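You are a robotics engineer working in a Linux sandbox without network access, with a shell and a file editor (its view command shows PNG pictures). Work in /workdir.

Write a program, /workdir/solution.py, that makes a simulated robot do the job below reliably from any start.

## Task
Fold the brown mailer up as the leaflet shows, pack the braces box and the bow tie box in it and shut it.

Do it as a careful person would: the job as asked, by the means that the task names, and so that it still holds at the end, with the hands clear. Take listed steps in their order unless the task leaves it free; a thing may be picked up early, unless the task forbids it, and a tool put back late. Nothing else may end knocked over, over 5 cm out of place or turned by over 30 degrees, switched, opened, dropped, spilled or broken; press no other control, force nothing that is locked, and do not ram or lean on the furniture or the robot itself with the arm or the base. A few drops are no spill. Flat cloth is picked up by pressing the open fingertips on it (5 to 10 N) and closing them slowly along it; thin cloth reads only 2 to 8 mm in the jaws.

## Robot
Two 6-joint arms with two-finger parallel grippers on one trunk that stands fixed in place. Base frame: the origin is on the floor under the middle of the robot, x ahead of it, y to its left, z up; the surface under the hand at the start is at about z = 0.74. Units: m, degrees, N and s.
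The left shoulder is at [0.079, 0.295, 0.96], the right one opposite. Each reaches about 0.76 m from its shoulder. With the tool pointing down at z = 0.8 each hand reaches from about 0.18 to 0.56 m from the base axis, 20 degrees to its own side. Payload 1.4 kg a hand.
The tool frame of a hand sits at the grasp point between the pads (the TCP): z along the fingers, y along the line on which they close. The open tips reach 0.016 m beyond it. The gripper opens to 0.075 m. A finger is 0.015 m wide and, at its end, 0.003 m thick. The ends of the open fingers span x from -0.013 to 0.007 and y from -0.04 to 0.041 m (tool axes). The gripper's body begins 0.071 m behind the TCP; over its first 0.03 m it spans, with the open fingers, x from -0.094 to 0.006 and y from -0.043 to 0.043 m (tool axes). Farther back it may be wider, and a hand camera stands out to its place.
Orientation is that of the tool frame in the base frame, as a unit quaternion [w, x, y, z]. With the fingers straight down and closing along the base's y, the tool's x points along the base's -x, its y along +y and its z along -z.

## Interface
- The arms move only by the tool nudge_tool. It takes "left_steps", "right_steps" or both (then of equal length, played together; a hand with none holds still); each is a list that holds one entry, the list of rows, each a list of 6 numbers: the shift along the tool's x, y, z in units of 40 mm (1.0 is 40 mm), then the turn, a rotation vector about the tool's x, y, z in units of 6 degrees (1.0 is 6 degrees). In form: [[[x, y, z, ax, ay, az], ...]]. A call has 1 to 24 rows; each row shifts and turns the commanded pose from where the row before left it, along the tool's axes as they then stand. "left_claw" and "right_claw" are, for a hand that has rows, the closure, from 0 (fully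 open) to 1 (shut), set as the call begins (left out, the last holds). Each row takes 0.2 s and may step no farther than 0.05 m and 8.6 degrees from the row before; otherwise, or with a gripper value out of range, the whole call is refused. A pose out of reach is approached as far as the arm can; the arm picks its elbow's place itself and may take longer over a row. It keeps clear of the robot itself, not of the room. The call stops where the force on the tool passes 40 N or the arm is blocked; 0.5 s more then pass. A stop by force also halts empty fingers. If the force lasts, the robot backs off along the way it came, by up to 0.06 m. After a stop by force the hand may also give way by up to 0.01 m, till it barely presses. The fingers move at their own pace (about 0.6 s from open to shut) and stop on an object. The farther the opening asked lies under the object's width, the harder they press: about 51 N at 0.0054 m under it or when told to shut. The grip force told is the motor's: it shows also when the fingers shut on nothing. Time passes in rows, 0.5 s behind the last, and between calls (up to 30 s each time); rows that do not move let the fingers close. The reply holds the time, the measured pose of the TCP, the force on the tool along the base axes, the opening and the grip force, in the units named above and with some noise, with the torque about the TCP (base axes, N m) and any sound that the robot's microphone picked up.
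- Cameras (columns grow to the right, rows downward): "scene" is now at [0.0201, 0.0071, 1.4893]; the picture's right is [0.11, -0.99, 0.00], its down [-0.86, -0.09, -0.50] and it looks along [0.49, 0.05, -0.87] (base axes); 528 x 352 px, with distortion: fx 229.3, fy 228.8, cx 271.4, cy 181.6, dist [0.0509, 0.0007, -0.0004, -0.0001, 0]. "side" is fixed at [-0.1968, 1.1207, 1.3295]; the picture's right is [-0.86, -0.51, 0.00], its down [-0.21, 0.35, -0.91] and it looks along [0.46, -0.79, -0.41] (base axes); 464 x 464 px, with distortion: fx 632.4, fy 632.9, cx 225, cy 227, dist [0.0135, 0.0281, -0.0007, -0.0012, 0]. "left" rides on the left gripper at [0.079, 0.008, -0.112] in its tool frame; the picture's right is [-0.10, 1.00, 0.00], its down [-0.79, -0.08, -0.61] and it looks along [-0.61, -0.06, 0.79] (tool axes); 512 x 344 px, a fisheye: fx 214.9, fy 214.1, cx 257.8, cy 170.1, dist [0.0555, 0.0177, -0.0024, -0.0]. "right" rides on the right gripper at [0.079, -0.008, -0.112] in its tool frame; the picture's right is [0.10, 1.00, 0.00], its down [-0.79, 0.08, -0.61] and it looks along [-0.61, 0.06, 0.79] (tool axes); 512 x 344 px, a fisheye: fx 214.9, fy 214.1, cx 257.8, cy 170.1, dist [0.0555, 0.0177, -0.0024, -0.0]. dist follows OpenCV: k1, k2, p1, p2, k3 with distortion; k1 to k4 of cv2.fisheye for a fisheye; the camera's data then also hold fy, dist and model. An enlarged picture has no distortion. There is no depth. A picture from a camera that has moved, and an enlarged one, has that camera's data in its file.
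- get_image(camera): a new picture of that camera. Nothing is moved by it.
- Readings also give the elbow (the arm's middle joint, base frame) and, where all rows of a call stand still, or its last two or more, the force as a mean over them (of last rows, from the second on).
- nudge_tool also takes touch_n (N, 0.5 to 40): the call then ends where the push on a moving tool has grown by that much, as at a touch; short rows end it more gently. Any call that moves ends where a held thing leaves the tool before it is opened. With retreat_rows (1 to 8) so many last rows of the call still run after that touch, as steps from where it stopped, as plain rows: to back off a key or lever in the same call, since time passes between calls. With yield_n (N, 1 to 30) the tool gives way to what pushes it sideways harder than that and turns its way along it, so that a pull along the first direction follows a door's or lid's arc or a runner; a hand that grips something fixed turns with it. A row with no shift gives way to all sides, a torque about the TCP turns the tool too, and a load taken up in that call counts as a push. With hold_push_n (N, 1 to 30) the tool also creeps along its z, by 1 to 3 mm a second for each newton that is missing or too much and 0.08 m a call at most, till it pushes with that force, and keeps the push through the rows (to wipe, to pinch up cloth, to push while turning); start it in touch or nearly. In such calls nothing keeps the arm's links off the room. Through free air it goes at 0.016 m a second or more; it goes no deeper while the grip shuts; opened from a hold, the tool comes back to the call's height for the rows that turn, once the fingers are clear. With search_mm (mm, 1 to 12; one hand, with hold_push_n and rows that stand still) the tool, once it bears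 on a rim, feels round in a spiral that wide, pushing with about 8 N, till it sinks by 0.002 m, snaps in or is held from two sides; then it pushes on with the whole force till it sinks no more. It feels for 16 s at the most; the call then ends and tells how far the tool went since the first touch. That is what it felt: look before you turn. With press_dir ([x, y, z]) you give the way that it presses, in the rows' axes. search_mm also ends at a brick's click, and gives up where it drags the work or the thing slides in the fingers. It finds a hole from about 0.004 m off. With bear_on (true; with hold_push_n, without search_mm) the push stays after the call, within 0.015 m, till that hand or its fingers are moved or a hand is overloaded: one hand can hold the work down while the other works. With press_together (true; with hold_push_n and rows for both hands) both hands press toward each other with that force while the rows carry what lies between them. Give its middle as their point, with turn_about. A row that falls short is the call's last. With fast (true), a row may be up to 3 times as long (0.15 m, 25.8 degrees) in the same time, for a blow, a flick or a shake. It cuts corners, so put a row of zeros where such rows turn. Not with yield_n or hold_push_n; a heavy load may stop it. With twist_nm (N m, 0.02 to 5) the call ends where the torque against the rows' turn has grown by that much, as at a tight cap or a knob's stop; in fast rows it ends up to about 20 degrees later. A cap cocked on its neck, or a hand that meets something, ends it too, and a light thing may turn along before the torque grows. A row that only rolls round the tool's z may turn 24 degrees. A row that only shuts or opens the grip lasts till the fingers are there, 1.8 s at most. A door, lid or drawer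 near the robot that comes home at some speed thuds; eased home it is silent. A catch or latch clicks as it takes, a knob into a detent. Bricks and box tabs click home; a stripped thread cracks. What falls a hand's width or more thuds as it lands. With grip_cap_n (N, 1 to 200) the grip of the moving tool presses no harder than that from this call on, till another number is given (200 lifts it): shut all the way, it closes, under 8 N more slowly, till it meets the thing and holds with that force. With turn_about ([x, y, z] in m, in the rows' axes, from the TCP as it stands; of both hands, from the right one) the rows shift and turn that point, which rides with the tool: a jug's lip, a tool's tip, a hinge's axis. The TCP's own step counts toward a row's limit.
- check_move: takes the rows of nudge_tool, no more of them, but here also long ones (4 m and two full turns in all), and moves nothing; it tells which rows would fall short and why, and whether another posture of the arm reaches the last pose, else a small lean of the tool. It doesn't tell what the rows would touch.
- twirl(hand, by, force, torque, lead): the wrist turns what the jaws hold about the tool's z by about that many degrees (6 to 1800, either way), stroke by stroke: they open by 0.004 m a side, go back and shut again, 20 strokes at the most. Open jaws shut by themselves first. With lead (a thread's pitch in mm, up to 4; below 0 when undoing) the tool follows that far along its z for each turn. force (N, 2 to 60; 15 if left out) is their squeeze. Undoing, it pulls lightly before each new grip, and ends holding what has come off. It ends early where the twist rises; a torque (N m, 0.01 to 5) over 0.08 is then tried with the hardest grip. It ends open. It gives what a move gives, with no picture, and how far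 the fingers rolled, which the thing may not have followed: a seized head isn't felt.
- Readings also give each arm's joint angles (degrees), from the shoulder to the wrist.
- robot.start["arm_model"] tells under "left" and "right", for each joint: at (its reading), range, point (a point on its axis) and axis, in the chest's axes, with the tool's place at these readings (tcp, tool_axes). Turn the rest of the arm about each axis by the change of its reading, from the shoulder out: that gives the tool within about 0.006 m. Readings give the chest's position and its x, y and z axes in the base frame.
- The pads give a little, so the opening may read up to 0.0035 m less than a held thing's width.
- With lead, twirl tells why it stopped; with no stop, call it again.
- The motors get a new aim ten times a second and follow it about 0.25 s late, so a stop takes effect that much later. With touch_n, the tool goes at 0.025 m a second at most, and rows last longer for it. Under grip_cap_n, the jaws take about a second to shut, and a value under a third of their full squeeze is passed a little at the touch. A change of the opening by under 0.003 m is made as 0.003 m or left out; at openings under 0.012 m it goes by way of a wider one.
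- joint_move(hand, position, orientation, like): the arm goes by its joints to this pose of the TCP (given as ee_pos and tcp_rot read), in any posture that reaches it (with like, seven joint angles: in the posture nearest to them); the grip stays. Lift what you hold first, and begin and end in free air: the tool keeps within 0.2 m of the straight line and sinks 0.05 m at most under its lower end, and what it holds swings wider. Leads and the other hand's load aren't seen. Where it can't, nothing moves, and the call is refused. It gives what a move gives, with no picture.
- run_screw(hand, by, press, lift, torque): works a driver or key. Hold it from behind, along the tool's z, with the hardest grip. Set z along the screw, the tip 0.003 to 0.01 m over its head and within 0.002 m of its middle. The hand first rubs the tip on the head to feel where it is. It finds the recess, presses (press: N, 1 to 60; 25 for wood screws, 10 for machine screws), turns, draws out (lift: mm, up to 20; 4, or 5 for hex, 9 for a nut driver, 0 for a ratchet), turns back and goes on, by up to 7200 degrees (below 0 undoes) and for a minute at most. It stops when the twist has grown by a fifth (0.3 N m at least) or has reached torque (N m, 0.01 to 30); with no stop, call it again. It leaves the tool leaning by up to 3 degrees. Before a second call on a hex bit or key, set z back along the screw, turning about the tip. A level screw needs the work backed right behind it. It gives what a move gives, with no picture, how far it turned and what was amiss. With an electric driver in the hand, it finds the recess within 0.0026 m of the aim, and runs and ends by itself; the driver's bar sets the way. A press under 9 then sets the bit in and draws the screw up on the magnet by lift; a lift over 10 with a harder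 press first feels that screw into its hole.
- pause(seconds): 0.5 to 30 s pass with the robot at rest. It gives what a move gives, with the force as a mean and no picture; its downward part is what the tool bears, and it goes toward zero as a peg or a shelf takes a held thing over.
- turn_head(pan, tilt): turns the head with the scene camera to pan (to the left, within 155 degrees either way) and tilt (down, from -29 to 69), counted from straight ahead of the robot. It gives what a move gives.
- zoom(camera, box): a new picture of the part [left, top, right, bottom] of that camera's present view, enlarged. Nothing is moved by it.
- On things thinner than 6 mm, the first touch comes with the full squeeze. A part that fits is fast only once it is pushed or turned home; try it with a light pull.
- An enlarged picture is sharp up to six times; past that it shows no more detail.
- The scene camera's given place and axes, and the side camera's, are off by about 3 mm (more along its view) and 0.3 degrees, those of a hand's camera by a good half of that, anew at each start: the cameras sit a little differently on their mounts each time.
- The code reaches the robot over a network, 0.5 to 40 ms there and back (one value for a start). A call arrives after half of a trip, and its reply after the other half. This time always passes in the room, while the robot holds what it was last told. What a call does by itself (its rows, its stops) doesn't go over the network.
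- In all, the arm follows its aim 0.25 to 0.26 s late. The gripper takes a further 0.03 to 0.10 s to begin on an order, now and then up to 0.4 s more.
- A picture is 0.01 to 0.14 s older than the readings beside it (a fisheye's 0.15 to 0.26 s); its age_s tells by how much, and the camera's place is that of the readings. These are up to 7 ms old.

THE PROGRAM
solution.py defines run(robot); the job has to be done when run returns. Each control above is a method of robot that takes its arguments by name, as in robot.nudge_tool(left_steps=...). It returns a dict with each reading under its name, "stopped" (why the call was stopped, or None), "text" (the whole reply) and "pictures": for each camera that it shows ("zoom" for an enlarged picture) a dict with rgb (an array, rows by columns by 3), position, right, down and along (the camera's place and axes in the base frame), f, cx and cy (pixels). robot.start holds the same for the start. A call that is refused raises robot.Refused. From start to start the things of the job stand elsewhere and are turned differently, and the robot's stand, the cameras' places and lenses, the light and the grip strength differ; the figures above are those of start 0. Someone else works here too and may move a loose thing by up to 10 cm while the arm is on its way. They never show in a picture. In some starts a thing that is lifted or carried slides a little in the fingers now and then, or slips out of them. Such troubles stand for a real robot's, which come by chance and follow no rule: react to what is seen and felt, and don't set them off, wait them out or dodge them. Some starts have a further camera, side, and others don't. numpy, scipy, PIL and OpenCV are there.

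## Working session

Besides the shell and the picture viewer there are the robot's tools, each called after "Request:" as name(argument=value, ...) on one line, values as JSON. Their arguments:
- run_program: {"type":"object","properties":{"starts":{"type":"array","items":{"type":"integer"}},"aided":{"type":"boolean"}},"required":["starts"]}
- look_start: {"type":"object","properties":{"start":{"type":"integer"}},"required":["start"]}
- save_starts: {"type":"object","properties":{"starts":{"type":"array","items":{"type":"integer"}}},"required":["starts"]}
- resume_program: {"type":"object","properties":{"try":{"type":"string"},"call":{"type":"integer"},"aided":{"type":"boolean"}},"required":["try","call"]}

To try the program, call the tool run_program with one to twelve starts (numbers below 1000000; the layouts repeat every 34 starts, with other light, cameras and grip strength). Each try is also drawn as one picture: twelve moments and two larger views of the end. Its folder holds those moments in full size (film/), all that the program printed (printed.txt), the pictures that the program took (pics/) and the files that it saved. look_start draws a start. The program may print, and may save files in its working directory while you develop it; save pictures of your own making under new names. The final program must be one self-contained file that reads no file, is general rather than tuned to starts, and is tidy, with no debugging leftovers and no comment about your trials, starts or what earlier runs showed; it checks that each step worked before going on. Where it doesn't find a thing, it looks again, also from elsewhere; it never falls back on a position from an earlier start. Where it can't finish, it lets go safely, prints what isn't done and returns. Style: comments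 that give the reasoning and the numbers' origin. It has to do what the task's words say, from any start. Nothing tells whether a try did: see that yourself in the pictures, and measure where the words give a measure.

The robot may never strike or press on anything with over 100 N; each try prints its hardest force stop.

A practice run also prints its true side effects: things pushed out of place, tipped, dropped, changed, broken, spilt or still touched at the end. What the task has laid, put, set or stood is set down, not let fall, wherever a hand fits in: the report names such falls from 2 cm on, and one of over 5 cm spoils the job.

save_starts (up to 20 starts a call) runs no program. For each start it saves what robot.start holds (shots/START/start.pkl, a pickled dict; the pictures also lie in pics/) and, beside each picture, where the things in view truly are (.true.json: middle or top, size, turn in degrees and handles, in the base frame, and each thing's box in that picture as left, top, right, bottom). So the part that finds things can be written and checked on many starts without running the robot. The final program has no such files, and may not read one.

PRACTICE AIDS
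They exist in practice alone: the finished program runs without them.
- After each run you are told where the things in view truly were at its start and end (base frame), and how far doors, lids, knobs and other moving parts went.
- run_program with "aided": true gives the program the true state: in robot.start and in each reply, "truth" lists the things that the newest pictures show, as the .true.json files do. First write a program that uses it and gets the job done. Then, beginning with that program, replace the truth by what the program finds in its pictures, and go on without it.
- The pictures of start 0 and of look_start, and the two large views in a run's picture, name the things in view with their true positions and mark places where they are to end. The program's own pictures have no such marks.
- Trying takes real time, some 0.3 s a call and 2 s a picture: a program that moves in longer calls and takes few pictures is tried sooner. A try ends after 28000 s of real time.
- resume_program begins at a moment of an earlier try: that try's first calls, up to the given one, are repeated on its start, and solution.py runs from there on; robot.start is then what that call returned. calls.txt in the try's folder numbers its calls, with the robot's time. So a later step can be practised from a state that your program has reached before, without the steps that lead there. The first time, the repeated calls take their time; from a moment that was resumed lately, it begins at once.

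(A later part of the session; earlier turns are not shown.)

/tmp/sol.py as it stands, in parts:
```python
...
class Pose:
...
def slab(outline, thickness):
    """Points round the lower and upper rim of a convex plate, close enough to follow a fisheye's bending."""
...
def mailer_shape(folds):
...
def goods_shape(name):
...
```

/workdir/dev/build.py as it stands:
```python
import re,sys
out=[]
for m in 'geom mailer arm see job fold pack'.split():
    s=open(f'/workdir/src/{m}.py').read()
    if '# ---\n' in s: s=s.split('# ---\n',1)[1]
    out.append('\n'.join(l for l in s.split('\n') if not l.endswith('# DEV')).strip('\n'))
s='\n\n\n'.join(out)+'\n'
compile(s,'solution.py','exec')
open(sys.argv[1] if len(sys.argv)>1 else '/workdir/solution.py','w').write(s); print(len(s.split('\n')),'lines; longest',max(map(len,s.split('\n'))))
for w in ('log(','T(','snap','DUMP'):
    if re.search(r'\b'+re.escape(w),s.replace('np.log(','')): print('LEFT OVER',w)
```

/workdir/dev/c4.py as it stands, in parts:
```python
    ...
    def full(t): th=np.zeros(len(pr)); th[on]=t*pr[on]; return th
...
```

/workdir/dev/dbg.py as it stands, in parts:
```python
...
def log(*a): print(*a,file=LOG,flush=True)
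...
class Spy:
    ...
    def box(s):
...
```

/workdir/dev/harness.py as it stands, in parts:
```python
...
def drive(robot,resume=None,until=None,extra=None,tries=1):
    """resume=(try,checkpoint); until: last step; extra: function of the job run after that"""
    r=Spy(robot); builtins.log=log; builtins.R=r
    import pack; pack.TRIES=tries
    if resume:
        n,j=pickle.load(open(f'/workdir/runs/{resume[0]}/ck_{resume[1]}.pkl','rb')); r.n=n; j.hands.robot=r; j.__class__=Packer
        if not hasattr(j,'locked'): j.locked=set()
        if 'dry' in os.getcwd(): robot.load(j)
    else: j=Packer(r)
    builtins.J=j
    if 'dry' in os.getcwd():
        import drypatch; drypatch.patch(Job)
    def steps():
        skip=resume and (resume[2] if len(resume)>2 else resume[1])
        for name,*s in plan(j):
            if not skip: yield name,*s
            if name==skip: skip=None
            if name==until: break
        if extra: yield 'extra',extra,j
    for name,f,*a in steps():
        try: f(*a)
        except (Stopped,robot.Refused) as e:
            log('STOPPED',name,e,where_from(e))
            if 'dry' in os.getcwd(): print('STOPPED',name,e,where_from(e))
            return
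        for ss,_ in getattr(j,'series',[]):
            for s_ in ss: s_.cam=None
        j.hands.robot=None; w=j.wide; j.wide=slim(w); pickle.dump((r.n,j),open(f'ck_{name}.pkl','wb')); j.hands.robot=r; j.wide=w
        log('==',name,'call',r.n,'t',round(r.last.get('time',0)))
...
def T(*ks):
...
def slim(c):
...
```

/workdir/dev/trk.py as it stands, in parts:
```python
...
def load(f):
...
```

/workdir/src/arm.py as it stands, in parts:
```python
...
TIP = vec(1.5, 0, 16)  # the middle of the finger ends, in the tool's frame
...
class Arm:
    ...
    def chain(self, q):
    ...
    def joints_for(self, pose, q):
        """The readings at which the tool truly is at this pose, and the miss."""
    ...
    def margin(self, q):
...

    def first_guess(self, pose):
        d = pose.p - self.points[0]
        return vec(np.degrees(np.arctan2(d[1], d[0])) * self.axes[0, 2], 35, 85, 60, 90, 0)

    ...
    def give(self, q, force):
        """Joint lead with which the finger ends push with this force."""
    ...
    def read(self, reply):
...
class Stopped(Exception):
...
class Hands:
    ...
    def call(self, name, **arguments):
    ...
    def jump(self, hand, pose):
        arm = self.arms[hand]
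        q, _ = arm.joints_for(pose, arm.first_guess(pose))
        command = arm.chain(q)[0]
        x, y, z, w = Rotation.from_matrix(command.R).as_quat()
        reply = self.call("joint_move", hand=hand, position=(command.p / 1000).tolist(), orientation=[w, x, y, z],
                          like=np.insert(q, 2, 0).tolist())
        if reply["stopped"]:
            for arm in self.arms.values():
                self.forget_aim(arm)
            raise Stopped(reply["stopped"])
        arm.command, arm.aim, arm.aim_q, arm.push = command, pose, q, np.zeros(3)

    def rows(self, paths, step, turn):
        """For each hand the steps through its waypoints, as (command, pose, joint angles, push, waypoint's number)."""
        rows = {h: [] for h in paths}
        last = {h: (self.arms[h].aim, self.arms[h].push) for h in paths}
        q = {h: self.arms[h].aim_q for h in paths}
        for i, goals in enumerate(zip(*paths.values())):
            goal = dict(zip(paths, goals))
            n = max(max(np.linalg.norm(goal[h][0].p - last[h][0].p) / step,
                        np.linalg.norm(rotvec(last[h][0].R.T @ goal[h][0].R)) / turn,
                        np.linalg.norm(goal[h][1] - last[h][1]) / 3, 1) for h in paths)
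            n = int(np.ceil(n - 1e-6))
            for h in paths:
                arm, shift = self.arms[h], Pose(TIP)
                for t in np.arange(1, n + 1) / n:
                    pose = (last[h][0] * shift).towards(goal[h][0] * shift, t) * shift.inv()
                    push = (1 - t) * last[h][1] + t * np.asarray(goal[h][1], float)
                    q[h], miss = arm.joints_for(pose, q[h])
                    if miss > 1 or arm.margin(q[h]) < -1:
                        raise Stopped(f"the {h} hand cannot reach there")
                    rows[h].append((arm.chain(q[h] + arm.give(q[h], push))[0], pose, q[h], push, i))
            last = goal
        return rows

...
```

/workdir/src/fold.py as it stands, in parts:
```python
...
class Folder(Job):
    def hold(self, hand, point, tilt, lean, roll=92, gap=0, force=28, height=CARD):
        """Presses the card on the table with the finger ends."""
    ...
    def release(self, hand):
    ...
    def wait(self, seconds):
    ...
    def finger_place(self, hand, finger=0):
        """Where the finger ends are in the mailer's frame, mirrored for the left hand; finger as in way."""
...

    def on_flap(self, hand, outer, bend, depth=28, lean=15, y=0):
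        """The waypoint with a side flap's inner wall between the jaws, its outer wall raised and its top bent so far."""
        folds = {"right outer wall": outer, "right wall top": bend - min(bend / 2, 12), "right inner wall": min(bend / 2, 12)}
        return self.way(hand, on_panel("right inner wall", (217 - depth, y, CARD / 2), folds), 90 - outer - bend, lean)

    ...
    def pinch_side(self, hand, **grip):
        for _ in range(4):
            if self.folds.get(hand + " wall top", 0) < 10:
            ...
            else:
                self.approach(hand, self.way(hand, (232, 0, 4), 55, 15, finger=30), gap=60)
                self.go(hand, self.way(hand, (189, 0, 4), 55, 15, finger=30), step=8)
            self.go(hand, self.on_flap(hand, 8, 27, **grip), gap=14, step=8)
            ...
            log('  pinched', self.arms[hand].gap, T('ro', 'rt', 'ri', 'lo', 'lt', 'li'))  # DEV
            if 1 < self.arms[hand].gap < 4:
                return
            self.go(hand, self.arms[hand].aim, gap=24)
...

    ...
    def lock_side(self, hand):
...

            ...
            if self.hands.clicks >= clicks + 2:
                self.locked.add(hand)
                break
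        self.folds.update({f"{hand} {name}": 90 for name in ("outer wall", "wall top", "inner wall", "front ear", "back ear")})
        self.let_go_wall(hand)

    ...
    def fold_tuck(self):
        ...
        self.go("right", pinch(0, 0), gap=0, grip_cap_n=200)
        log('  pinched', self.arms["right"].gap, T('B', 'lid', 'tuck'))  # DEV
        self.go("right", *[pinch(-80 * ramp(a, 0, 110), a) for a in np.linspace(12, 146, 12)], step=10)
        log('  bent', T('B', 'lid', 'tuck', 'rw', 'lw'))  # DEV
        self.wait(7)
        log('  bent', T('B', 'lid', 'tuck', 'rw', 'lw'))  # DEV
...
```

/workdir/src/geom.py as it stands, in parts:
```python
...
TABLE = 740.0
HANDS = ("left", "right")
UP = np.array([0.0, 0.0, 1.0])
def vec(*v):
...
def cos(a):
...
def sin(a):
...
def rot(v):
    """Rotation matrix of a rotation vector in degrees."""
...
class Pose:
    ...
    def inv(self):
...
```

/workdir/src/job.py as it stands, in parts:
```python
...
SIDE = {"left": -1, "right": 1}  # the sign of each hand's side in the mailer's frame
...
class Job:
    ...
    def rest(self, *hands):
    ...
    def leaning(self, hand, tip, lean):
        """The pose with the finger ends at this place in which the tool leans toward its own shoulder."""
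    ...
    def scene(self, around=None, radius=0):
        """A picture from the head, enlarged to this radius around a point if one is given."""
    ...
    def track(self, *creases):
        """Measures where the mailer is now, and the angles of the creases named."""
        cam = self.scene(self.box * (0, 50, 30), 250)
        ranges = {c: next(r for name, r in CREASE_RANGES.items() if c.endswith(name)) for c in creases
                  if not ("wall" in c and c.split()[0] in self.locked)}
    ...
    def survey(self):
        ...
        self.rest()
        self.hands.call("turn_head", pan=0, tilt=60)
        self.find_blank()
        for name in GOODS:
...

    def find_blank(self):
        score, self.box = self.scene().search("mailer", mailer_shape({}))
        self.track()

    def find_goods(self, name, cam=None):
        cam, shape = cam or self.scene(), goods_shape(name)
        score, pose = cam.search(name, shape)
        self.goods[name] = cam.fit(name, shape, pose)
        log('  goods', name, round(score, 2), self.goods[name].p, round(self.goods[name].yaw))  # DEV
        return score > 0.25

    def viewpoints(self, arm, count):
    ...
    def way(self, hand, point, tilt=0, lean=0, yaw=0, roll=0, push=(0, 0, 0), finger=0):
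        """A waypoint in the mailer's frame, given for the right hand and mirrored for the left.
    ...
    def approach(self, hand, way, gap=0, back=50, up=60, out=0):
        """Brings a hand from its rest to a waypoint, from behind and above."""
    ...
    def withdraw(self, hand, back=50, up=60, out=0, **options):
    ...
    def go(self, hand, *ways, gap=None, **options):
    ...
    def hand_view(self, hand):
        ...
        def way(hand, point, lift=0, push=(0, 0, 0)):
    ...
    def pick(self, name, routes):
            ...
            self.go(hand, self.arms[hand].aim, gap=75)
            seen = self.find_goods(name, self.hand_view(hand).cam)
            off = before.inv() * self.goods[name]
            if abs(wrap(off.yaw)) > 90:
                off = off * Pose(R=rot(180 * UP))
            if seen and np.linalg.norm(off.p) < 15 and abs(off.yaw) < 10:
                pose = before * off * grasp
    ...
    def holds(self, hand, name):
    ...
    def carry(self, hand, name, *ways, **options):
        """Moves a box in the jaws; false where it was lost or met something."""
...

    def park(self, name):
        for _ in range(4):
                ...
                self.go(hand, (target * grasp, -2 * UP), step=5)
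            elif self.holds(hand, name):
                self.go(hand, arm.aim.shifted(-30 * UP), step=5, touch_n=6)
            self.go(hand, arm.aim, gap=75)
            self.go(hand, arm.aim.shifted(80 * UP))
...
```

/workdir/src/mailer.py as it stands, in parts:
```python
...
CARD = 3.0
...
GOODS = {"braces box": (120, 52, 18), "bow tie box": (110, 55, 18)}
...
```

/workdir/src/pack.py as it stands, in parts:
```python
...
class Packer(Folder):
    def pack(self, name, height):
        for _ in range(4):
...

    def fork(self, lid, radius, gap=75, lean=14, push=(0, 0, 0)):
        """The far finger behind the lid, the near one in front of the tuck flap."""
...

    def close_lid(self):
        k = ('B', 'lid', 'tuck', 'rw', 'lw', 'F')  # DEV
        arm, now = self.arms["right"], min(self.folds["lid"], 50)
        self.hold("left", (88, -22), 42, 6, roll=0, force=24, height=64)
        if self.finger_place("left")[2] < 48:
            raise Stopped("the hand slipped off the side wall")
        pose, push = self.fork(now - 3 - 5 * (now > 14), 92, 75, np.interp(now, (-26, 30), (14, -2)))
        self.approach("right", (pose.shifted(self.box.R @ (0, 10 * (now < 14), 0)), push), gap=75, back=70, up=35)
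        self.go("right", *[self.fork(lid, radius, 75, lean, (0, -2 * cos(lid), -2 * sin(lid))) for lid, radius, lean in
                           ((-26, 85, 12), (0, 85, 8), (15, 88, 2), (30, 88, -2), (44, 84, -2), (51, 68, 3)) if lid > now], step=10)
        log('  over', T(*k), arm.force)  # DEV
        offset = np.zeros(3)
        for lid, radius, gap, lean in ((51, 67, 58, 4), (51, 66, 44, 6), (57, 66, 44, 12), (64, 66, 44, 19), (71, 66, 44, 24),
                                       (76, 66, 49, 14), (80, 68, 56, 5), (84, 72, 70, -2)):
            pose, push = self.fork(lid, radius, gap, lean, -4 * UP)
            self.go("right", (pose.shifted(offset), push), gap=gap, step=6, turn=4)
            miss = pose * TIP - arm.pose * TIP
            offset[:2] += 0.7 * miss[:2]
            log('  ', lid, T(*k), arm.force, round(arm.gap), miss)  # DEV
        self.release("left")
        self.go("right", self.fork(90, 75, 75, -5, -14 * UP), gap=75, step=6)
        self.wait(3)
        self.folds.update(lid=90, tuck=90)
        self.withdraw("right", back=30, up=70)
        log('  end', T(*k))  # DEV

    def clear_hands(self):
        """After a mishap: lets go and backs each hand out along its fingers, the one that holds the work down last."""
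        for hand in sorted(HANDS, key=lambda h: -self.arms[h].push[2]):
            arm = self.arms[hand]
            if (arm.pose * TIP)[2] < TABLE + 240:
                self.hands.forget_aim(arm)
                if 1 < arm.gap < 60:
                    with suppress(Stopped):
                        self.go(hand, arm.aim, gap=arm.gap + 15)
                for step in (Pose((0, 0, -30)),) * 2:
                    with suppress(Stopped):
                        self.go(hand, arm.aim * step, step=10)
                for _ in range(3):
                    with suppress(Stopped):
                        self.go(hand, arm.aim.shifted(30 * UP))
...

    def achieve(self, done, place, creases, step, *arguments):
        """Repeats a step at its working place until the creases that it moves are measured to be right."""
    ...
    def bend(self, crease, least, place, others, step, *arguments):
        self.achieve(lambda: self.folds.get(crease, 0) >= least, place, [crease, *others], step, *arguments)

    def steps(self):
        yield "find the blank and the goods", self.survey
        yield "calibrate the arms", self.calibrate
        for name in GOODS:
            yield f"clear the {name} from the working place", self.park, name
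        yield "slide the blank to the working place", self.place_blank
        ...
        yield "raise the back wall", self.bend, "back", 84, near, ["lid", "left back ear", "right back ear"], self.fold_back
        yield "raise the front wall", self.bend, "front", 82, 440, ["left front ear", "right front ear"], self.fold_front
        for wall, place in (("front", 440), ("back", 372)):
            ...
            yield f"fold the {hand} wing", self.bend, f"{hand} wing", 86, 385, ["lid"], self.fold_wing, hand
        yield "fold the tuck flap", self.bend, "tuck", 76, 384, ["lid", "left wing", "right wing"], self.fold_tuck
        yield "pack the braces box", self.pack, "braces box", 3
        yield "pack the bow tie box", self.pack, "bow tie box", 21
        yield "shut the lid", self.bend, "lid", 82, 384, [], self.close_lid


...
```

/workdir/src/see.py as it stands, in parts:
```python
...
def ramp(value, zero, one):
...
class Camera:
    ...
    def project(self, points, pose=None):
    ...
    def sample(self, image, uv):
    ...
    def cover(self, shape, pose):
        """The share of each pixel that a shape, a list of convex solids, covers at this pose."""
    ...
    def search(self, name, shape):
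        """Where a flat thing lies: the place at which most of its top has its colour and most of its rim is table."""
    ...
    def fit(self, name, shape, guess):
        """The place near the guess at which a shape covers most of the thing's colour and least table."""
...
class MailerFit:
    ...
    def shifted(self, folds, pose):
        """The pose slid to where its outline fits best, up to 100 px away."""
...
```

View /workdir/v/m.png

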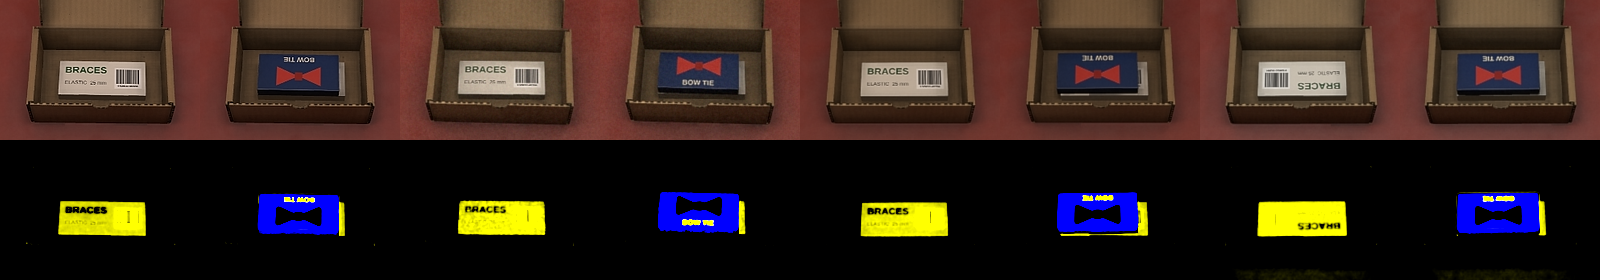

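```bash
cd /workdir; grep -c 'down True' runs/088_start*/log.txt | tr '\n' ' '; grep -H 'down False' runs/08[68]_start*/log.txt | cut -c1-200; for s in 0 2 4 5 6 7 8 11; do echo "[$s] $(grep -E '^  goods|^  gap' runs/088_start$s/log.txt | sed -E 's/ *goods (br|bo)[a-z ]*box/\1/; s/740\. *//; s/\.[0-9 ] / /g' | tr '\n' ';' | sed 's/  */ /g' | cut -c1-420)"; done; grep -h -i -E 'slip|moved|someone|slid' runs/088_start*/printed.txt | head; tail -5 runs/088_start0/printed.txt | cut -c1-300
```

```text
runs/088_start0/log.txt:2 runs/088_start1/log.txt:0 runs/088_start10/log.txt:0 runs/088_start11/log.txt:2 runs/088_start2/log.txt:2 runs/088_start4/log.txt:2 runs/088_start5/log.txt:2 runs/088_start6/log.txt:2 runs/088_start7/log.txt:2 runs/088_start8/log.txt:2 [0] br 0.92 [ 433 -340 ] 78;bo 0.69 [445 487 ] 112;br 0.82 [ 424 -341 ] 78; gap 51.5;br 0.95 [ 427 -381 ] 0;br 0.95 [ 428 -380 ] 1;br 0.69 [ 426 -377 ] 0; gap 51.5;bo 0.69 [437 483 ] 106;bo 0.57 [435 470 ] 112; gap 53.6;
[2] br 0.92 [ 493 -544 ] 159;bo 0.66 [564 265 ] 29;bo 0.61 [565 258 ] 29; gap 53.8;bo 0.69 [491 368 ] 5;br 0.92 [ 490 -551 ] 159;br 0.75 [ 491 -556 ] 159; gap 51.6;bo 0.69 [494 366 ] -1;bo 0.57 [489 369 ] 0; gap 53.8;
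[4] br 0.92 [ 408 -316 ] 21;bo 0.73 [458 376 ] 11;br 0.68 [ 410 -315 ] 21; gap 51.4;br 0.95 [ 401 -380 ] 1;br 0.96 [ 402 -379 ] 0;br 0.69 [ 401 -378 ] 0; gap 51.8;bo 0.71 [465 378 ] 12;bo 0.63 [461 377 ] 10; gap 54.0;
[5] br 0.93 [ 501 -279 ] 26;bo 0.65 [330 188 ] 12;br 0 [ 505 -287 ] 25; gap 51.8;br 0.94 [ 489 -376 ] 1;bo 0.58 [339 185 ] 12; gap 53.8;bo 0.71 [336 368 ] 2;br 0.93 [ 490 -376 ] 1;br 0.69 [ 487 -380 ] 0; gap 51.8;bo 0.72 [336 368 ] 1;bo 0.61 [334 369 ] -180; gap 53.8;
[6] br 0.94 [ 555 -390 ] 170;bo 0.71 [385 279 ] 175;bo 0.65 [376 283 ] 173; gap 53.6;bo 0 [374 369 ] 1;br 0.94 [ 550 -387 ] 169;br 0.76 [ 549 -389 ] 170; gap 51.4;bo 0.69 [372 369 ] 0;bo 0.63 [368 369 ] 0; gap 53.6;
[7] br 0.88 [ 443 -332 ] 168;bo 0.63 [296 398 ] 38;br 0.69 [ 433 -328 ] 167; gap 51.8;br 0.85 [ 430 -380 ] 0;br 0.84 [ 430 -380 ] -1;br 0.66 [ 427 -379 ] 180; gap 51.8;bo 0.62 [288 403 ] 38;bo 0.51 [283 399 ] 36; gap 53.8;
[8] br 0 [ 398 -366 ] 122;bo 0.71 [382 380 ] 112;br 0.75 [ 397 -366 ] 121; gap 51.9;br 0.93 [ 399 -381 ] 0;bo 0.61 [386 377 ] 110; gap 53.8;bo 0.73 [399 388 ] 3;br 0.92 [ 400 -380 ] -1;br 0.72 [ 398 -378 ] 0; gap 51.9;bo 0.73 [399 388 ] 2;bo 0.59 [398 384 ] 1; gap 53.8;
[11] br 0.94 [ 449 -346 ] 108;bo 0.61 [571 381 ] 107;br 0.67 [ 437 -349 ] 107; gap 51.7;br 0.95 [ 430 -379 ] 0;bo 0.52 [560 371 ] 107; gap 53.8;bo 0.65 [492 373 ] -2;br 0.95 [ 431 -379 ] 0;br 0.62 [ 423 -378 ] 0; gap 51.7;bo 0.64 [492 374 ] -3;bo 0.58 [485 370 ] -1; gap 53.8;
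```

```bash
cd /workdir; python3 - <<'E'
def sub(f,*pairs):
    s=open(f).read()
    for a,b in pairs:
        assert s.count(a)==1,(f,a,s.count(a)); s=s.replace(a,b)
    open(f,'w').write(s)
sub('src/arm.py',('''    def first_guess(''','''    def limited(self, q):
        """The same place of the finger ends with the wrist's joints inside their limits: the tool's slant gives way."""
        tip, q = self.chain(q)[0] * TIP, np.clip(q, self.low + 2, self.high - 2)
        for _ in range(3):
            tool, A, P = self.chain(q)
            q[:3] += np.degrees(np.linalg.lstsq(np.cross(A, tool * TIP - P)[:3].T, tip - tool * TIP, rcond=0.01)[0])
        return q

    def first_guess('''),
('''        q, _ = arm.joints_for(pose, arm.first_guess(pose))
        command = arm.chain(q)[0]''','''        q = arm.limited(arm.joints_for(pose, arm.first_guess(pose))[0])
        command = arm.chain(q)[0]'''),
('if miss > 1 or arm.margin(q[h]) < -1:','if miss > 1 or arm.margin(q[h]) < -9:'),
('arm.chain(q[h] + arm.give(q[h], push))[0]','arm.chain(arm.limited(q[h]) + arm.give(q[h], push))[0]'))
sub('src/fold.py',('(232, 0, 4)','(232, 0, 7)'),('(189, 0, 4)','(189, 0, 7)'),
('''                self.locked.add(hand)
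''','''                self.locked.add(hand)
                # The wall clamps the ears, which squares the walls that they hang on.
                self.folds.update(front=90, back=89, lid=0)
'''),
('''        log('  pinched', self.arms["right"].gap, T('B', 'lid', 'tuck'))  # DEV
''','''        log('  pinched', self.arms["right"].gap, T('B', 'lid', 'tuck'))  # DEV
        if not self.pinches("right"):
            raise Stopped("the fingers missed the tuck flap")
'''),
('''            if 1 < self.arms[hand].gap < 4:
''','''            if self.pinches(hand):
'''),
('''    def on_flap(''','''    def pinches(self, hand):
        """One layer of card reads 2.1 mm between the pads."""
        return 1 < self.arms[hand].gap < 4

    def on_flap('''))
sub('src/job.py',('''        cam = self.scene(self.box * (0, 50, 30), 250)
''','''        self.view = cam = self.scene(self.box * (0, 50, 30), 250)
'''),
('''    def find_blank(self):
        score, self.box = self.scene().search("mailer", mailer_shape({}))
        self.track()

    def find_goods(self, name, cam=None):
        cam, shape = cam or self.scene(), goods_shape(name)
        score, pose = cam.search(name, shape)
        self.goods[name] = cam.fit(name, shape, pose)
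        log('  goods', name, round(score, 2), self.goods[name].p, round(self.goods[name].yaw))  # DEV
        return score > 0.25
''','''    def glances(self):
        """Pictures from the head: straight ahead, then to either side with that side's hand drawn in."""
        yield self.scene()
        for hand in HANDS:
            self.hands.jump(hand, self.leaning(hand, vec(280, -230 * SIDE[hand], 1040), 20))
            self.hands.call("turn_head", pan=-30 * SIDE[hand], tilt=52)
            cam = self.scene()
            self.rest(hand)
            self.look_ahead()
            yield cam

    def look_ahead(self):
        self.hands.call("turn_head", pan=0, tilt=60)
        self.scene()

    def locate(self, name, shape):
        """Where a thing lies on the table. In full view it scores 0.5 to 0.95, and other spots under 0.15."""
        for cam in self.glances():
            score, pose = cam.search(name, shape)
            log('  locate', name, round(score, 2), pose and pose.p)  # DEV
            if score > 0.25:
                return cam.fit(name, shape, pose)
        raise Stopped(f"the {name} is nowhere to be seen on the table")

    def find_blank(self):
        self.box = self.locate("mailer", mailer_shape({}))
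        self.track()

    def find_goods(self, name):
        self.goods[name] = self.locate(name, goods_shape(name))
'''),
('''        self.hands.call("turn_head", pan=0, tilt=60)
        self.find_blank()''','''        self.look_ahead()
        self.find_blank()'''),
('''            seen = self.find_goods(name, self.hand_view(hand).cam)
            off = before.inv() * self.goods[name]
''','''            cam = self.hand_view(hand).cam
            score, pose = cam.search(name, goods_shape(name))
            off = before.inv() * cam.fit(name, goods_shape(name), pose or before)
            log('  near by', name, round(score, 2), off.p, round(off.yaw))  # DEV
'''),
('if seen and np.linalg.norm','if score > 0.25 and np.linalg.norm'))
s=open('src/pack.py').read()
a=s.index('    def pack('); b=s.index('    def fork(')
s=s[:a]+'''    def is_packed(self, name):
        """Whether the box's colour shows in the mailer's mouth: lying flat in there, it fills a quarter of it."""
        mouth = self.view.cover([slab([(80, 50), (-80, 50), (-80, -50), (80, -50)], 0)], self.box.shifted(64 * UP))
        log('  share', name, round(np.average(self.view.looks_like[name], weights=mouth), 2))  # DEV
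        return np.average(self.view.looks_like[name], weights=mouth) > 0.1

    def pack(self, name, height):
        self.find_goods(name)
        side = 230 * np.sign((self.box.inv() * self.goods[name].p)[0])
        stops = [(side, -15, 16), (side, -15, 82), (0, -15, 82), (0, 3, 82), (0, 3, height + 10), (0, 3, height + 1)]
        hand, grasp, route = self.pick(name, [[self.box * Pose(stop, rot((4, 0, 0))) for stop in stops]])
        arm, ways = self.arms[hand], [stop * grasp for stop in route]
        done = (self.carry(hand, name, arm.aim.shifted(16 * UP), *ways[:4], step=20)
                and self.carry(hand, name, ways[4], (ways[5], -2 * UP), step=6))
        log('  down', done, hand, arm.gap, self.finger_place(hand), T(), R.T[name]['centre'], R.T[name]['tilt'])  # DEV
        if not done:
            self.lower(hand, name)
        self.go(hand, arm.aim, gap=GOODS[name][1] + 7)
        high = arm.aim.shifted((ways[3].p[2] + 20 - arm.aim.p[2]) * UP)
        self.go(hand, high, *[way.shifted(20 * UP) for way in ways[2:0:-1] if abs(self.finger_place(hand)[0]) < 150], step=15)
        self.rest(hand)

'''+s[b:]
a=s.index('    def close_lid('); b=s.index('    def achieve(')
s=s[:a]+'''    def close_lid(self):
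        k = ('B', 'lid', 'tuck', 'rw', 'lw', 'F')  # DEV
        arm = self.arms["right"]
        self.hold("left", (88, -22), 42, 6, roll=0, force=24, height=64)
        if self.finger_place("left")[2] < 48:
            raise Stopped("the hand slipped off the side wall")
        pose, push = self.fork(-48, 92)
        self.approach("right", (pose.shifted(self.box.R @ (0, 10, 0)), push), gap=75, back=70, up=35)
        self.go("right", *[self.fork(lid, radius, 75, lean, (0, -2 * cos(lid), -2 * sin(lid))) for lid, radius, lean in
                           ((-26, 85, 12), (0, 85, 8), (15, 88, 2), (30, 88, -2), (44, 84, -2), (51, 68, 3))], step=10)
        log('  over', T(*k), arm.force)  # DEV
        offset = np.zeros(3)
        for lid, radius, gap, lean in ((51, 67, 58, 4), (51, 66, 44, 6), (57, 66, 44, 12), (64, 66, 44, 19), (71, 66, 44, 24),
                                       (76, 66, 49, 14), (80, 68, 56, 5), (84, 72, 70, -2)):
            pose, push = self.fork(lid, radius, gap, lean, -4 * UP)
            self.go("right", (pose.shifted(offset), push), gap=gap, step=6, turn=4)
            miss = pose * TIP - arm.pose * TIP
            offset[:2] += 0.7 * miss[:2]
            log('  ', lid, T(*k), arm.force, round(arm.gap), miss)  # DEV
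        self.release("left")
        self.go("right", self.fork(90, 75, 75, -5, -10 * UP), gap=75, step=6)
        self.folds.update(lid=90, tuck=90)
        self.withdraw("right", back=30, up=70)
        log('  tucked', T(*k))  # DEV
        self.track()
        self.hold("right", (0, -32), 12, 12, force=22, height=64)
        self.wait(3)
        log('  pressed home', T(*k))  # DEV
        self.release("right")
        log('  end', T(*k))  # DEV

    def is_shut(self):
        """Whether the lid is evenly lit over the whole 113 mm of the mouth.

        Seen from the head, each 10 degrees that it stands open leave a dark band of 10 mm along the front wall.
        """
        x, y = np.meshgrid(np.r_[-75:-67, 68:76], np.arange(-70.0, 70))
        uv = self.view.project(self.box * np.c_[x.ravel(), y.ravel(), np.full(x.size, 64)]).reshape(*x.shape, 2)
        light, card = (self.view.sample(image, uv) for image in (self.view.green, self.view.looks_like["mailer"]))
        lit = (card * ramp(light / np.median(light[40:100], 0), 0.7, 0.9)).sum(0).mean()
        log('  lit', round(lit, 1))  # DEV
        return self.folds["lid"] > 30 and lit > 107.5

    def clear_hands(self):
        """After a mishap: lets go and backs each hand out along its fingers, the one that holds the work down last."""
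        for hand in sorted(HANDS, key=lambda h: -self.arms[h].push[2]):
            arm = self.arms[hand]
            if (arm.pose * TIP)[2] < TABLE + 240:
                with suppress(Stopped):
                    self.go(hand, arm.aim)
                    if 1 < arm.gap < 60:
                        self.go(hand, arm.aim, gap=arm.gap + 15)
                for _ in range(2):
                    with suppress(Stopped):
                        self.go(hand, arm.aim * Pose((0, 0, -30)), step=10)
                for _ in range(3):
                    with suppress(Stopped):
                        self.go(hand, arm.aim.shifted(30 * UP))
            self.rest(hand)

'''+s[b:]
open('src/pack.py','w').write(s)
sub('src/pack.py',('''        self.achieve(lambda: self.folds.get(crease, 0) >= least, place, [crease, *others], step, *arguments)
''','''        try:
            self.achieve(lambda: self.folds.get(crease, 0) >= least, place, [crease, *others], step, *arguments)
        except Stopped:
            # The later folds pull in a crease that stays a few degrees short.
            if self.folds.get(crease, 0) < 0.9 * least:
                raise
'''),('"front", 82, 440','"front", 78, 440'),
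('''"tuck", 76, 384, ["lid", "left wing", "right wing"]''','''"tuck", 76, 384, []'''),
('''        yield "pack the braces box", self.pack, "braces box", 3
        yield "pack the bow tie box", self.pack, "bow tie box", 21
        yield "shut the lid", self.bend, "lid", 82, 384, [], self.close_lid
''','''        for name, height in zip(GOODS, (CARD, CARD + GOODS["braces box"][2])):
            yield f"pack the {name}", self.achieve, lambda: self.is_packed(name), 384, [], self.pack, name, height
        yield "shut the lid", self.achieve, self.is_shut, 384, ["lid"], self.close_lid
'''))
sub('src/job.py',('''    def park(self, name):''','''    def lower(self, hand, name):
        """Sets a box that is still in the jaws down where it is."""
        arm = self.arms[hand]
        if self.holds(hand, name):
            self.go(hand, arm.aim.shifted((TABLE - (arm.aim * TIP)[2]) * UP), step=5, touch_n=6)

    def park(self, name):'''),('''            elif self.holds(hand, name):
                self.go(hand, arm.aim.shifted(-30 * UP), step=5, touch_n=6)
''','''            else:
                self.lower(hand, name)
'''))
sub('dev/harness.py',("w=j.wide; j.wide=slim(w); pickle","w=j.wide; j.wide=slim(w); vw=j.view; j.view=None; pickle"),("j.hands.robot=r; j.wide=w","j.hands.robot=r; j.wide=w; j.view=vw"),
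("    def steps():","    if resume: j.track()\n    def steps():"))
E
ls -d runs/067*; cat > dev/e3.py <<'E'
import sys,pickle; sys.path[:0]=['/workdir/src']
from see import *
o=[]
for n in range(0,34,2):
    c=Camera(pickle.load(open(f'shots/{n}/start.pkl','rb'))['pictures']['scene']); o.append(round(float(c.search('mailer',mailer_shape({}))[0]),2))
print(o)
E
python3 dev/e3.py
```

```text
runs/067_start33
[0.62, 0.93, 0.47, 0.53, 0.74, 0.93, 0.73, 0.96, 0.43, 0.9, 0.52, 0.75, 0.55, 0.6, 0.93, 0.54, 0.88]
```

```bash
cd /workdir; cat > solution.py <<'E'
import sys; sys.path[:0]=['/workdir/dev']
from harness import *
def run(robot): drive(robot,tries=3)
E
python3 dev/build.py /tmp/sol.py
```

```text
1505 lines; longest 141
```

Request:
run_program(starts=[10,12,13,14,15,16,17,18,20,33], aided=true)

```text
start 10: the program ran to its end; ended at 60 s after 69 calls; force stops 0; side effects: none; picture: runs/089_start10/film.png
truly, at the start (base frame, m): brown mailer middle [0.464, 0.006, 0.741], turned -58.0 degrees; braces box middle [0.47, -0.401, 0.749], turned 28.0 degrees; brown mailer inside top [0.468, 0.008, 0.743], turned -58.0 degrees; bow tie box middle [0.655, 0.305, 0.749], turned 65.0 degrees; brown mailer left inner wall middle [0.363, 0.169, 0.741], turned to 0.0 degrees (shut 90.0, open 0.0); brown mailer left wall top middle [0.381, 0.14, 0.741], turned to 0.0 degrees (shut 90.0, open 0.0); brown mailer left outer wall middle [0.399, 0.112, 0.741], turned to -0.0 degrees (shut 90.0, open 0.0); brown mailer left back ear middle [0.476, 0.149, 0.741], turned to 0.0 degrees (shut 90.0, open 0.0)
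truly, at the end (base frame, m): brown mailer middle [0.464, 0.006, 0.741], turned -58.0 degrees; braces box middle [0.47, -0.401, 0.749], turned 28.0 degrees; brown mailer inside top [0.468, 0.008, 0.743], turned -58.0 degrees; bow tie box middle [0.726, 0.363, 0.749], turned 65.0 degrees; brown mailer tuck flap middle [0.68, 0.141, 0.741], turned to -0.0 degrees (shut 90.0, open 0.0); leaflet middle [0.879, 0.141, 0.873], turned -93.0 degrees; brown mailer left lid wing middle [0.556, 0.187, 0.741], turned to 0.0 degrees (shut 90.0, open 0.0); brown mailer lid middle [0.611, 0.098, 0.741], turned to -0.0 degrees (shut 90.0, open 0.0); packing tape roll middle [0.96, 0.58, 0.764], turned -90.0 degrees; brown mailer left back ear middle [0.476, 0.149, 0.741], turned to 0.0 degrees (shut 90.0, open 0.0); brown mailer right lid wing middle [0.666, 0.009, 0.741], turned to 0.0 degrees (shut 90.0, open 0.0); brown mailer back wall middle [0.538, 0.052, 0.741], turned to -0.0 degrees (shut 90.0, open 0.0); brown mailer left wall top middle [0.381, 0.14, 0.741], turned to 0.0 degrees (shut 90.0, open 0.0); brown mailer left inner wall middle [0.363, 0.169, 0.741], turned to 0.0 degrees (shut 90.0, open 0.0); brown mailer left outer wall middle [0.399, 0.112, 0.741], turned to -0.0 degrees (shut 90.0, open 0.0); brown mailer right front ear middle [0.452, -0.136, 0.741], turned to -0.0 degrees (shut 90.0, open 0.0)
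truly, parts that move: brown mailer left inner wall turns from 90 (shut) to 0 (open) degrees: 0 at the start, 0 to 0 on the way, 0 at the end; brown mailer left wall top turns from 90 (shut) to 0 (open) degrees: 0 at the start, 0 to 0 on the way, 0 at the end; brown mailer left outer wall turns from 90 (shut) to 0 (open) degrees: -0 at the start, -0 to -0 on the way, -0 at the end; brown mailer left back ear turns from 90 (shut) to 0 (open) degrees: 0 at the start, 0 to 0 on the way, 0 at the end; brown mailer front wall turns from 90 (shut) to 0 (open) degrees: 0 at the start, 0 to 0 on the way, 0 at the end; brown mailer right front ear turns from 90 (shut) to 0 (open) degrees: -0 at the start, -0 to -0 on the way, -0 at the end; brown mailer left front ear turns from 90 (shut) to 0 (open) degrees: -0 at the start, -0 to -0 on the way, -0 at the end; brown mailer right outer wall turns from 90 (shut) to 0 (open) degrees: -0 at the start, -0 to -0 on the way, -0 at the end

start 12: the program ran to its end; ended at 974 s after 616 calls; force stops 1, the hardest at 40 N; side effects: none; picture: runs/089_start12/film.png
truly, at the start (base frame, m): brown mailer middle [0.405, 0.04, 0.741], turned -155.0 degrees; braces box middle [0.371, -0.371, 0.749], turned 172.0 degrees; brown mailer inside top [0.406, 0.036, 0.743], turned -155.0 degrees; bow tie box middle [0.373, 0.372, 0.749], turned 50.0 degrees; brown mailer front wall middle [0.369, 0.119, 0.741], turned to 0.0 degrees (shut 90.0, open 0.0); brown mailer right front ear middle [0.265, 0.07, 0.741], turned to -0.0 degrees (shut 90.0, open 0.0); brown mailer right outer wall middle [0.292, -0.012, 0.741], turned to -0.0 degrees (shut 90.0, open 0.0); brown mailer left front ear middle [0.474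, 0.166, 0.741], turned to -0.0 degrees (shut 90.0, open 0.0); brown mailer right wall top middle [0.261, -0.026, 0.741], turned to 0.0 degrees (shut 90.0, open 0.0); brown mailer right inner wall middle [0.231, -0.039, 0.741], turned to 0.0 degrees (shut 90.0, open 0.0); brown mailer left outer wall middle [0.518, 0.092, 0.741], turned to -0.0 degrees (shut 90.0, open 0.0); brown mailer back wall middle [0.441, -0.039, 0.741], turned to -0.0 degrees (shut 90.0, open 0.0); brown mailer right back ear middle [0.336, -0.086, 0.741], turned to 0.0 degrees (shut 90.0, open 0.0); brown mailer left wall top middle [0.548, 0.106, 0.741], turned to 0.0 degrees (shut 90.0, open 0.0); brown mailer left back ear middle [0.545, 0.01, 0.741], turned to 0.0 degrees (shut 90.0, open 0.0); brown mailer left inner wall middle [0.579, 0.119, 0.741], turned to 0.0 degrees (shut 90.0, open 0.0)
truly, at the end (base frame, m): brown mailer middle [0.383, -0.003, 0.741], turned -91.0 degrees; braces box middle [0.383, -0.003, 0.752], turned -91.0 degrees; brown mailer inside top [0.387, -0.003, 0.743], turned -91.0 degrees; bow tie box middle [0.381, -0.001, 0.77], turned -92.0 degrees; brown mailer left wall top middle [0.385, 0.087, 0.802], turned to 91.5 degrees (shut 90.0, open 0.0); brown mailer right wall top middle [0.381, -0.093, 0.803], turned to 82.0 degrees (shut 90.0, open 0.0); brown mailer left front ear middle [0.353, 0.088, 0.771], turned to 89.5 degrees (shut 90.0, open 0.0); brown mailer left outer wall middle [0.385, 0.091, 0.772], turned to 89.6 degrees (shut 90.0, open 0.0); brown mailer left inner wall middle [0.384, 0.084, 0.772], turned to 87.8 degrees (shut 90.0, open 0.0); brown mailer right front ear middle [0.349, -0.092, 0.771], turned to 89.5 degrees (shut 90.0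, open 0.0); brown mailer left lid wing middle [0.385, 0.078, 0.778], turned to 93.6 degrees (shut 90.0, open 0.0); brown mailer right outer wall middle [0.38, -0.096, 0.772], turned to 89.6 degrees (shut 90.0, open 0.0); brown mailer left back ear middle [0.415, 0.087, 0.77], turned to 89.5 degrees (shut 90.0, open 0.0); brown mailer right inner wall middle [0.381, -0.089, 0.773], turned to 97.3 degrees (shut 90.0, open 0.0); brown mailer right lid wing middle [0.381, -0.084, 0.778], turned to 92.4 degrees (shut 90.0, open 0.0); brown mailer right back ear middle [0.411, -0.094, 0.77], turned to 89.5 degrees (shut 90.0, open 0.0)
truly, parts that move: brown mailer front wall turns from 90 (shut) to 0 (open) degrees: 0 at the start, 0 to 146.6 on the way, 89.2 at the end; brown mailer right front ear turns from 90 (shut) to 0 (open) degrees: -0 at the start, -27.9 to 149.4 on the way, 89.5 at the end; brown mailer right outer wall turns from 90 (shut) to 0 (open) degrees: -0 at the start, -0.2 to 90.4 on the way, 89.6 at the end; brown mailer left front ear turns from 90 (shut) to 0 (open) degrees: -0 at the start, -20.7 to 145.3 on the way, 89.5 at the end; brown mailer right wall top turns from 90 (shut) to 0 (open) degrees: 0 at the start, 0 to 98.6 on the way, 82 at the end; brown mailer right inner wall turns from 90 (shut) to 0 (open) degrees: 0 at the start, -2.3 to 109.2 on the way, 97.3 at the end; brown mailer left outer wall turns from 90 (shut) to 0 (open) degrees: -0 at the start, -0 to 90.4 on the way, 89.6 at the end; brown mailer back wall turns from 90 (shut) to 0 (open) degrees: -0 at the start, -0.4 to 153.8 on the way, 91.2 at the end

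start 13: the program ran to its end; ended at 1047 s after 650 calls; force stops 1, the hardest at 40 N; side effects: none; picture: runs/089_start13/film.png
truly, at the start (base frame, m): brown mailer middle [0.411, 0.033, 0.741], turned -51.0 degrees; braces box middle [0.394, -0.361, 0.749], turned 109.0 degrees; brown mailer inside top [0.414, 0.036, 0.743], turned -51.0 degrees; bow tie box middle [0.447, 0.335, 0.749], turned 75.0 degrees; brown mailer left wall top middle [0.312, 0.156, 0.741], turned to 0.0 degrees (shut 90.0, open 0.0); brown mailer left outer wall middle [0.333, 0.13, 0.741], turned to -0.0 degrees (shut 90.0, open 0.0); brown mailer left inner wall middle [0.291, 0.182, 0.741], turned to 0.0 degrees (shut 90.0, open 0.0); brown mailer left front ear middle [0.272, 0.069, 0.741], turned to -0.0 degrees (shut 90.0, open 0.0); brown mailer left back ear middle [0.406, 0.176, 0.741], turned to 0.0 degrees (shut 90.0, open 0.0); brown mailer front wall middle [0.343, -0.021, 0.741], turned to 0.0 degrees (shut 90.0, open 0.0); brown mailer right front ear middle [0.416, -0.11, 0.741], turned to -0.0 degrees (shut 90.0, open 0.0); brown mailer back wall middle [0.479, 0.088, 0.741], turned to -0.0 degrees (shut 90.0, open 0.0); brown mailer left lid wing middle [0.48, 0.223, 0.741], turned to 0.0 degrees (shut 90.0, open 0.0); brown mailer right outer wall middle [0.488, -0.064, 0.741], turned to -0.0 degrees (shut 90.0, open 0.0); brown mailer lid middle [0.545, 0.141, 0.741], turned to -0.0 degrees (shut 90.0, open 0.0); brown mailer right wall top middle [0.51, -0.09, 0.741], turned to 0.0 degrees (shut 90.0, open 0.0)
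truly, at the end (base frame, m): brown mailer middle [0.261, 0.433, 0.741], turned -3.0 degrees; braces box middle [0.285, 0.42, 0.752], turned -2.0 degrees; brown mailer inside top [0.261, 0.437, 0.743], turned -3.0 degrees; bow tie box middle [0.287, 0.427, 0.77], turned -2.0 degrees; brown mailer lid middle [0.261, 0.437, 0.822], turned to 67.9 degrees (shut 90.0, open 0.0); brown mailer tuck flap middle [0.258, 0.382, 0.815], turned to 103.5 degrees (shut 90.0, open 0.0); brown mailer right lid wing middle [0.343, 0.424, 0.802], turned to 87.9 degrees (shut 90.0, open 0.0); brown mailer right wall top middle [0.351, 0.429, 0.803], turned to 84.4 degrees (shut 90.0, open 0.0); brown mailer right inner wall middle [0.347, 0.429, 0.773], turned to 95.8 degrees (shut 90.0, open 0.0); brown mailer left lid wing middle [0.179, 0.432, 0.802], turned to 92.2 degrees (shut 90.0, open 0.0); brown mailer right outer wall middle [0.354, 0.429, 0.772], turned to 89.6 degrees (shut 90.0, open 0.0); brown mailer left wall top middle [0.17, 0.437, 0.803], turned to 86.3 degrees (shut 90.0, open 0.0); brown mailer right front ear middle [0.349, 0.397, 0.771], turned to 89.5 degrees (shut 90.0, open 0.0); brown mailer right back ear middle [0.352, 0.46, 0.77], turned to 89.5 degrees (shut 90.0, open 0.0); brown mailer back wall middle [0.263, 0.489, 0.772], turned to 91.1 degrees (shut 90.0, open 0.0); brown mailer front wall middle [0.258, 0.376, 0.772], turned to 89.2 degrees (shut 90.0, open 0.0)
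truly, parts that move: brown mailer left wall top turns from 90 (shut) to 0 (open) degrees: 0 at the start, 0 to 98.7 on the way, 86.3 at the end; brown mailer left outer wall turns from 90 (shut) to 0 (open) degrees: -0 at the start, -0.1 to 90.4 on the way, 89.6 at the end; brown mailer left inner wall turns from 90 (shut) to 0 (open) degrees: 0 at the start, -0.1 to 109 on the way, 93 at the end; brown mailer left front ear turns from 90 (shut) to 0 (open) degrees: -0 at the start, -13.4 to 147 on the way, 89.5 at the end; brown mailer left back ear turns from 90 (shut) to 0 (open) degrees: 0 at the start, -48.1 to 147.7 on the way, 89.5 at the end; brown mailer front wall turns from 90 (shut) to 0 (open) degrees: 0 at the start, 0 to 144.2 on the way, 89.2 at the end; brown mailer right front ear turns from 90 (shut) to 0 (open) degrees: -0 at the start, -21.7 to 146.8 on the way, 89.5 at the end; brown mailer back wall turns from 90 (shut) to 0 (open) degrees: -0 at the start, -0.5 to 153.7 on the way, 91.1 at the end

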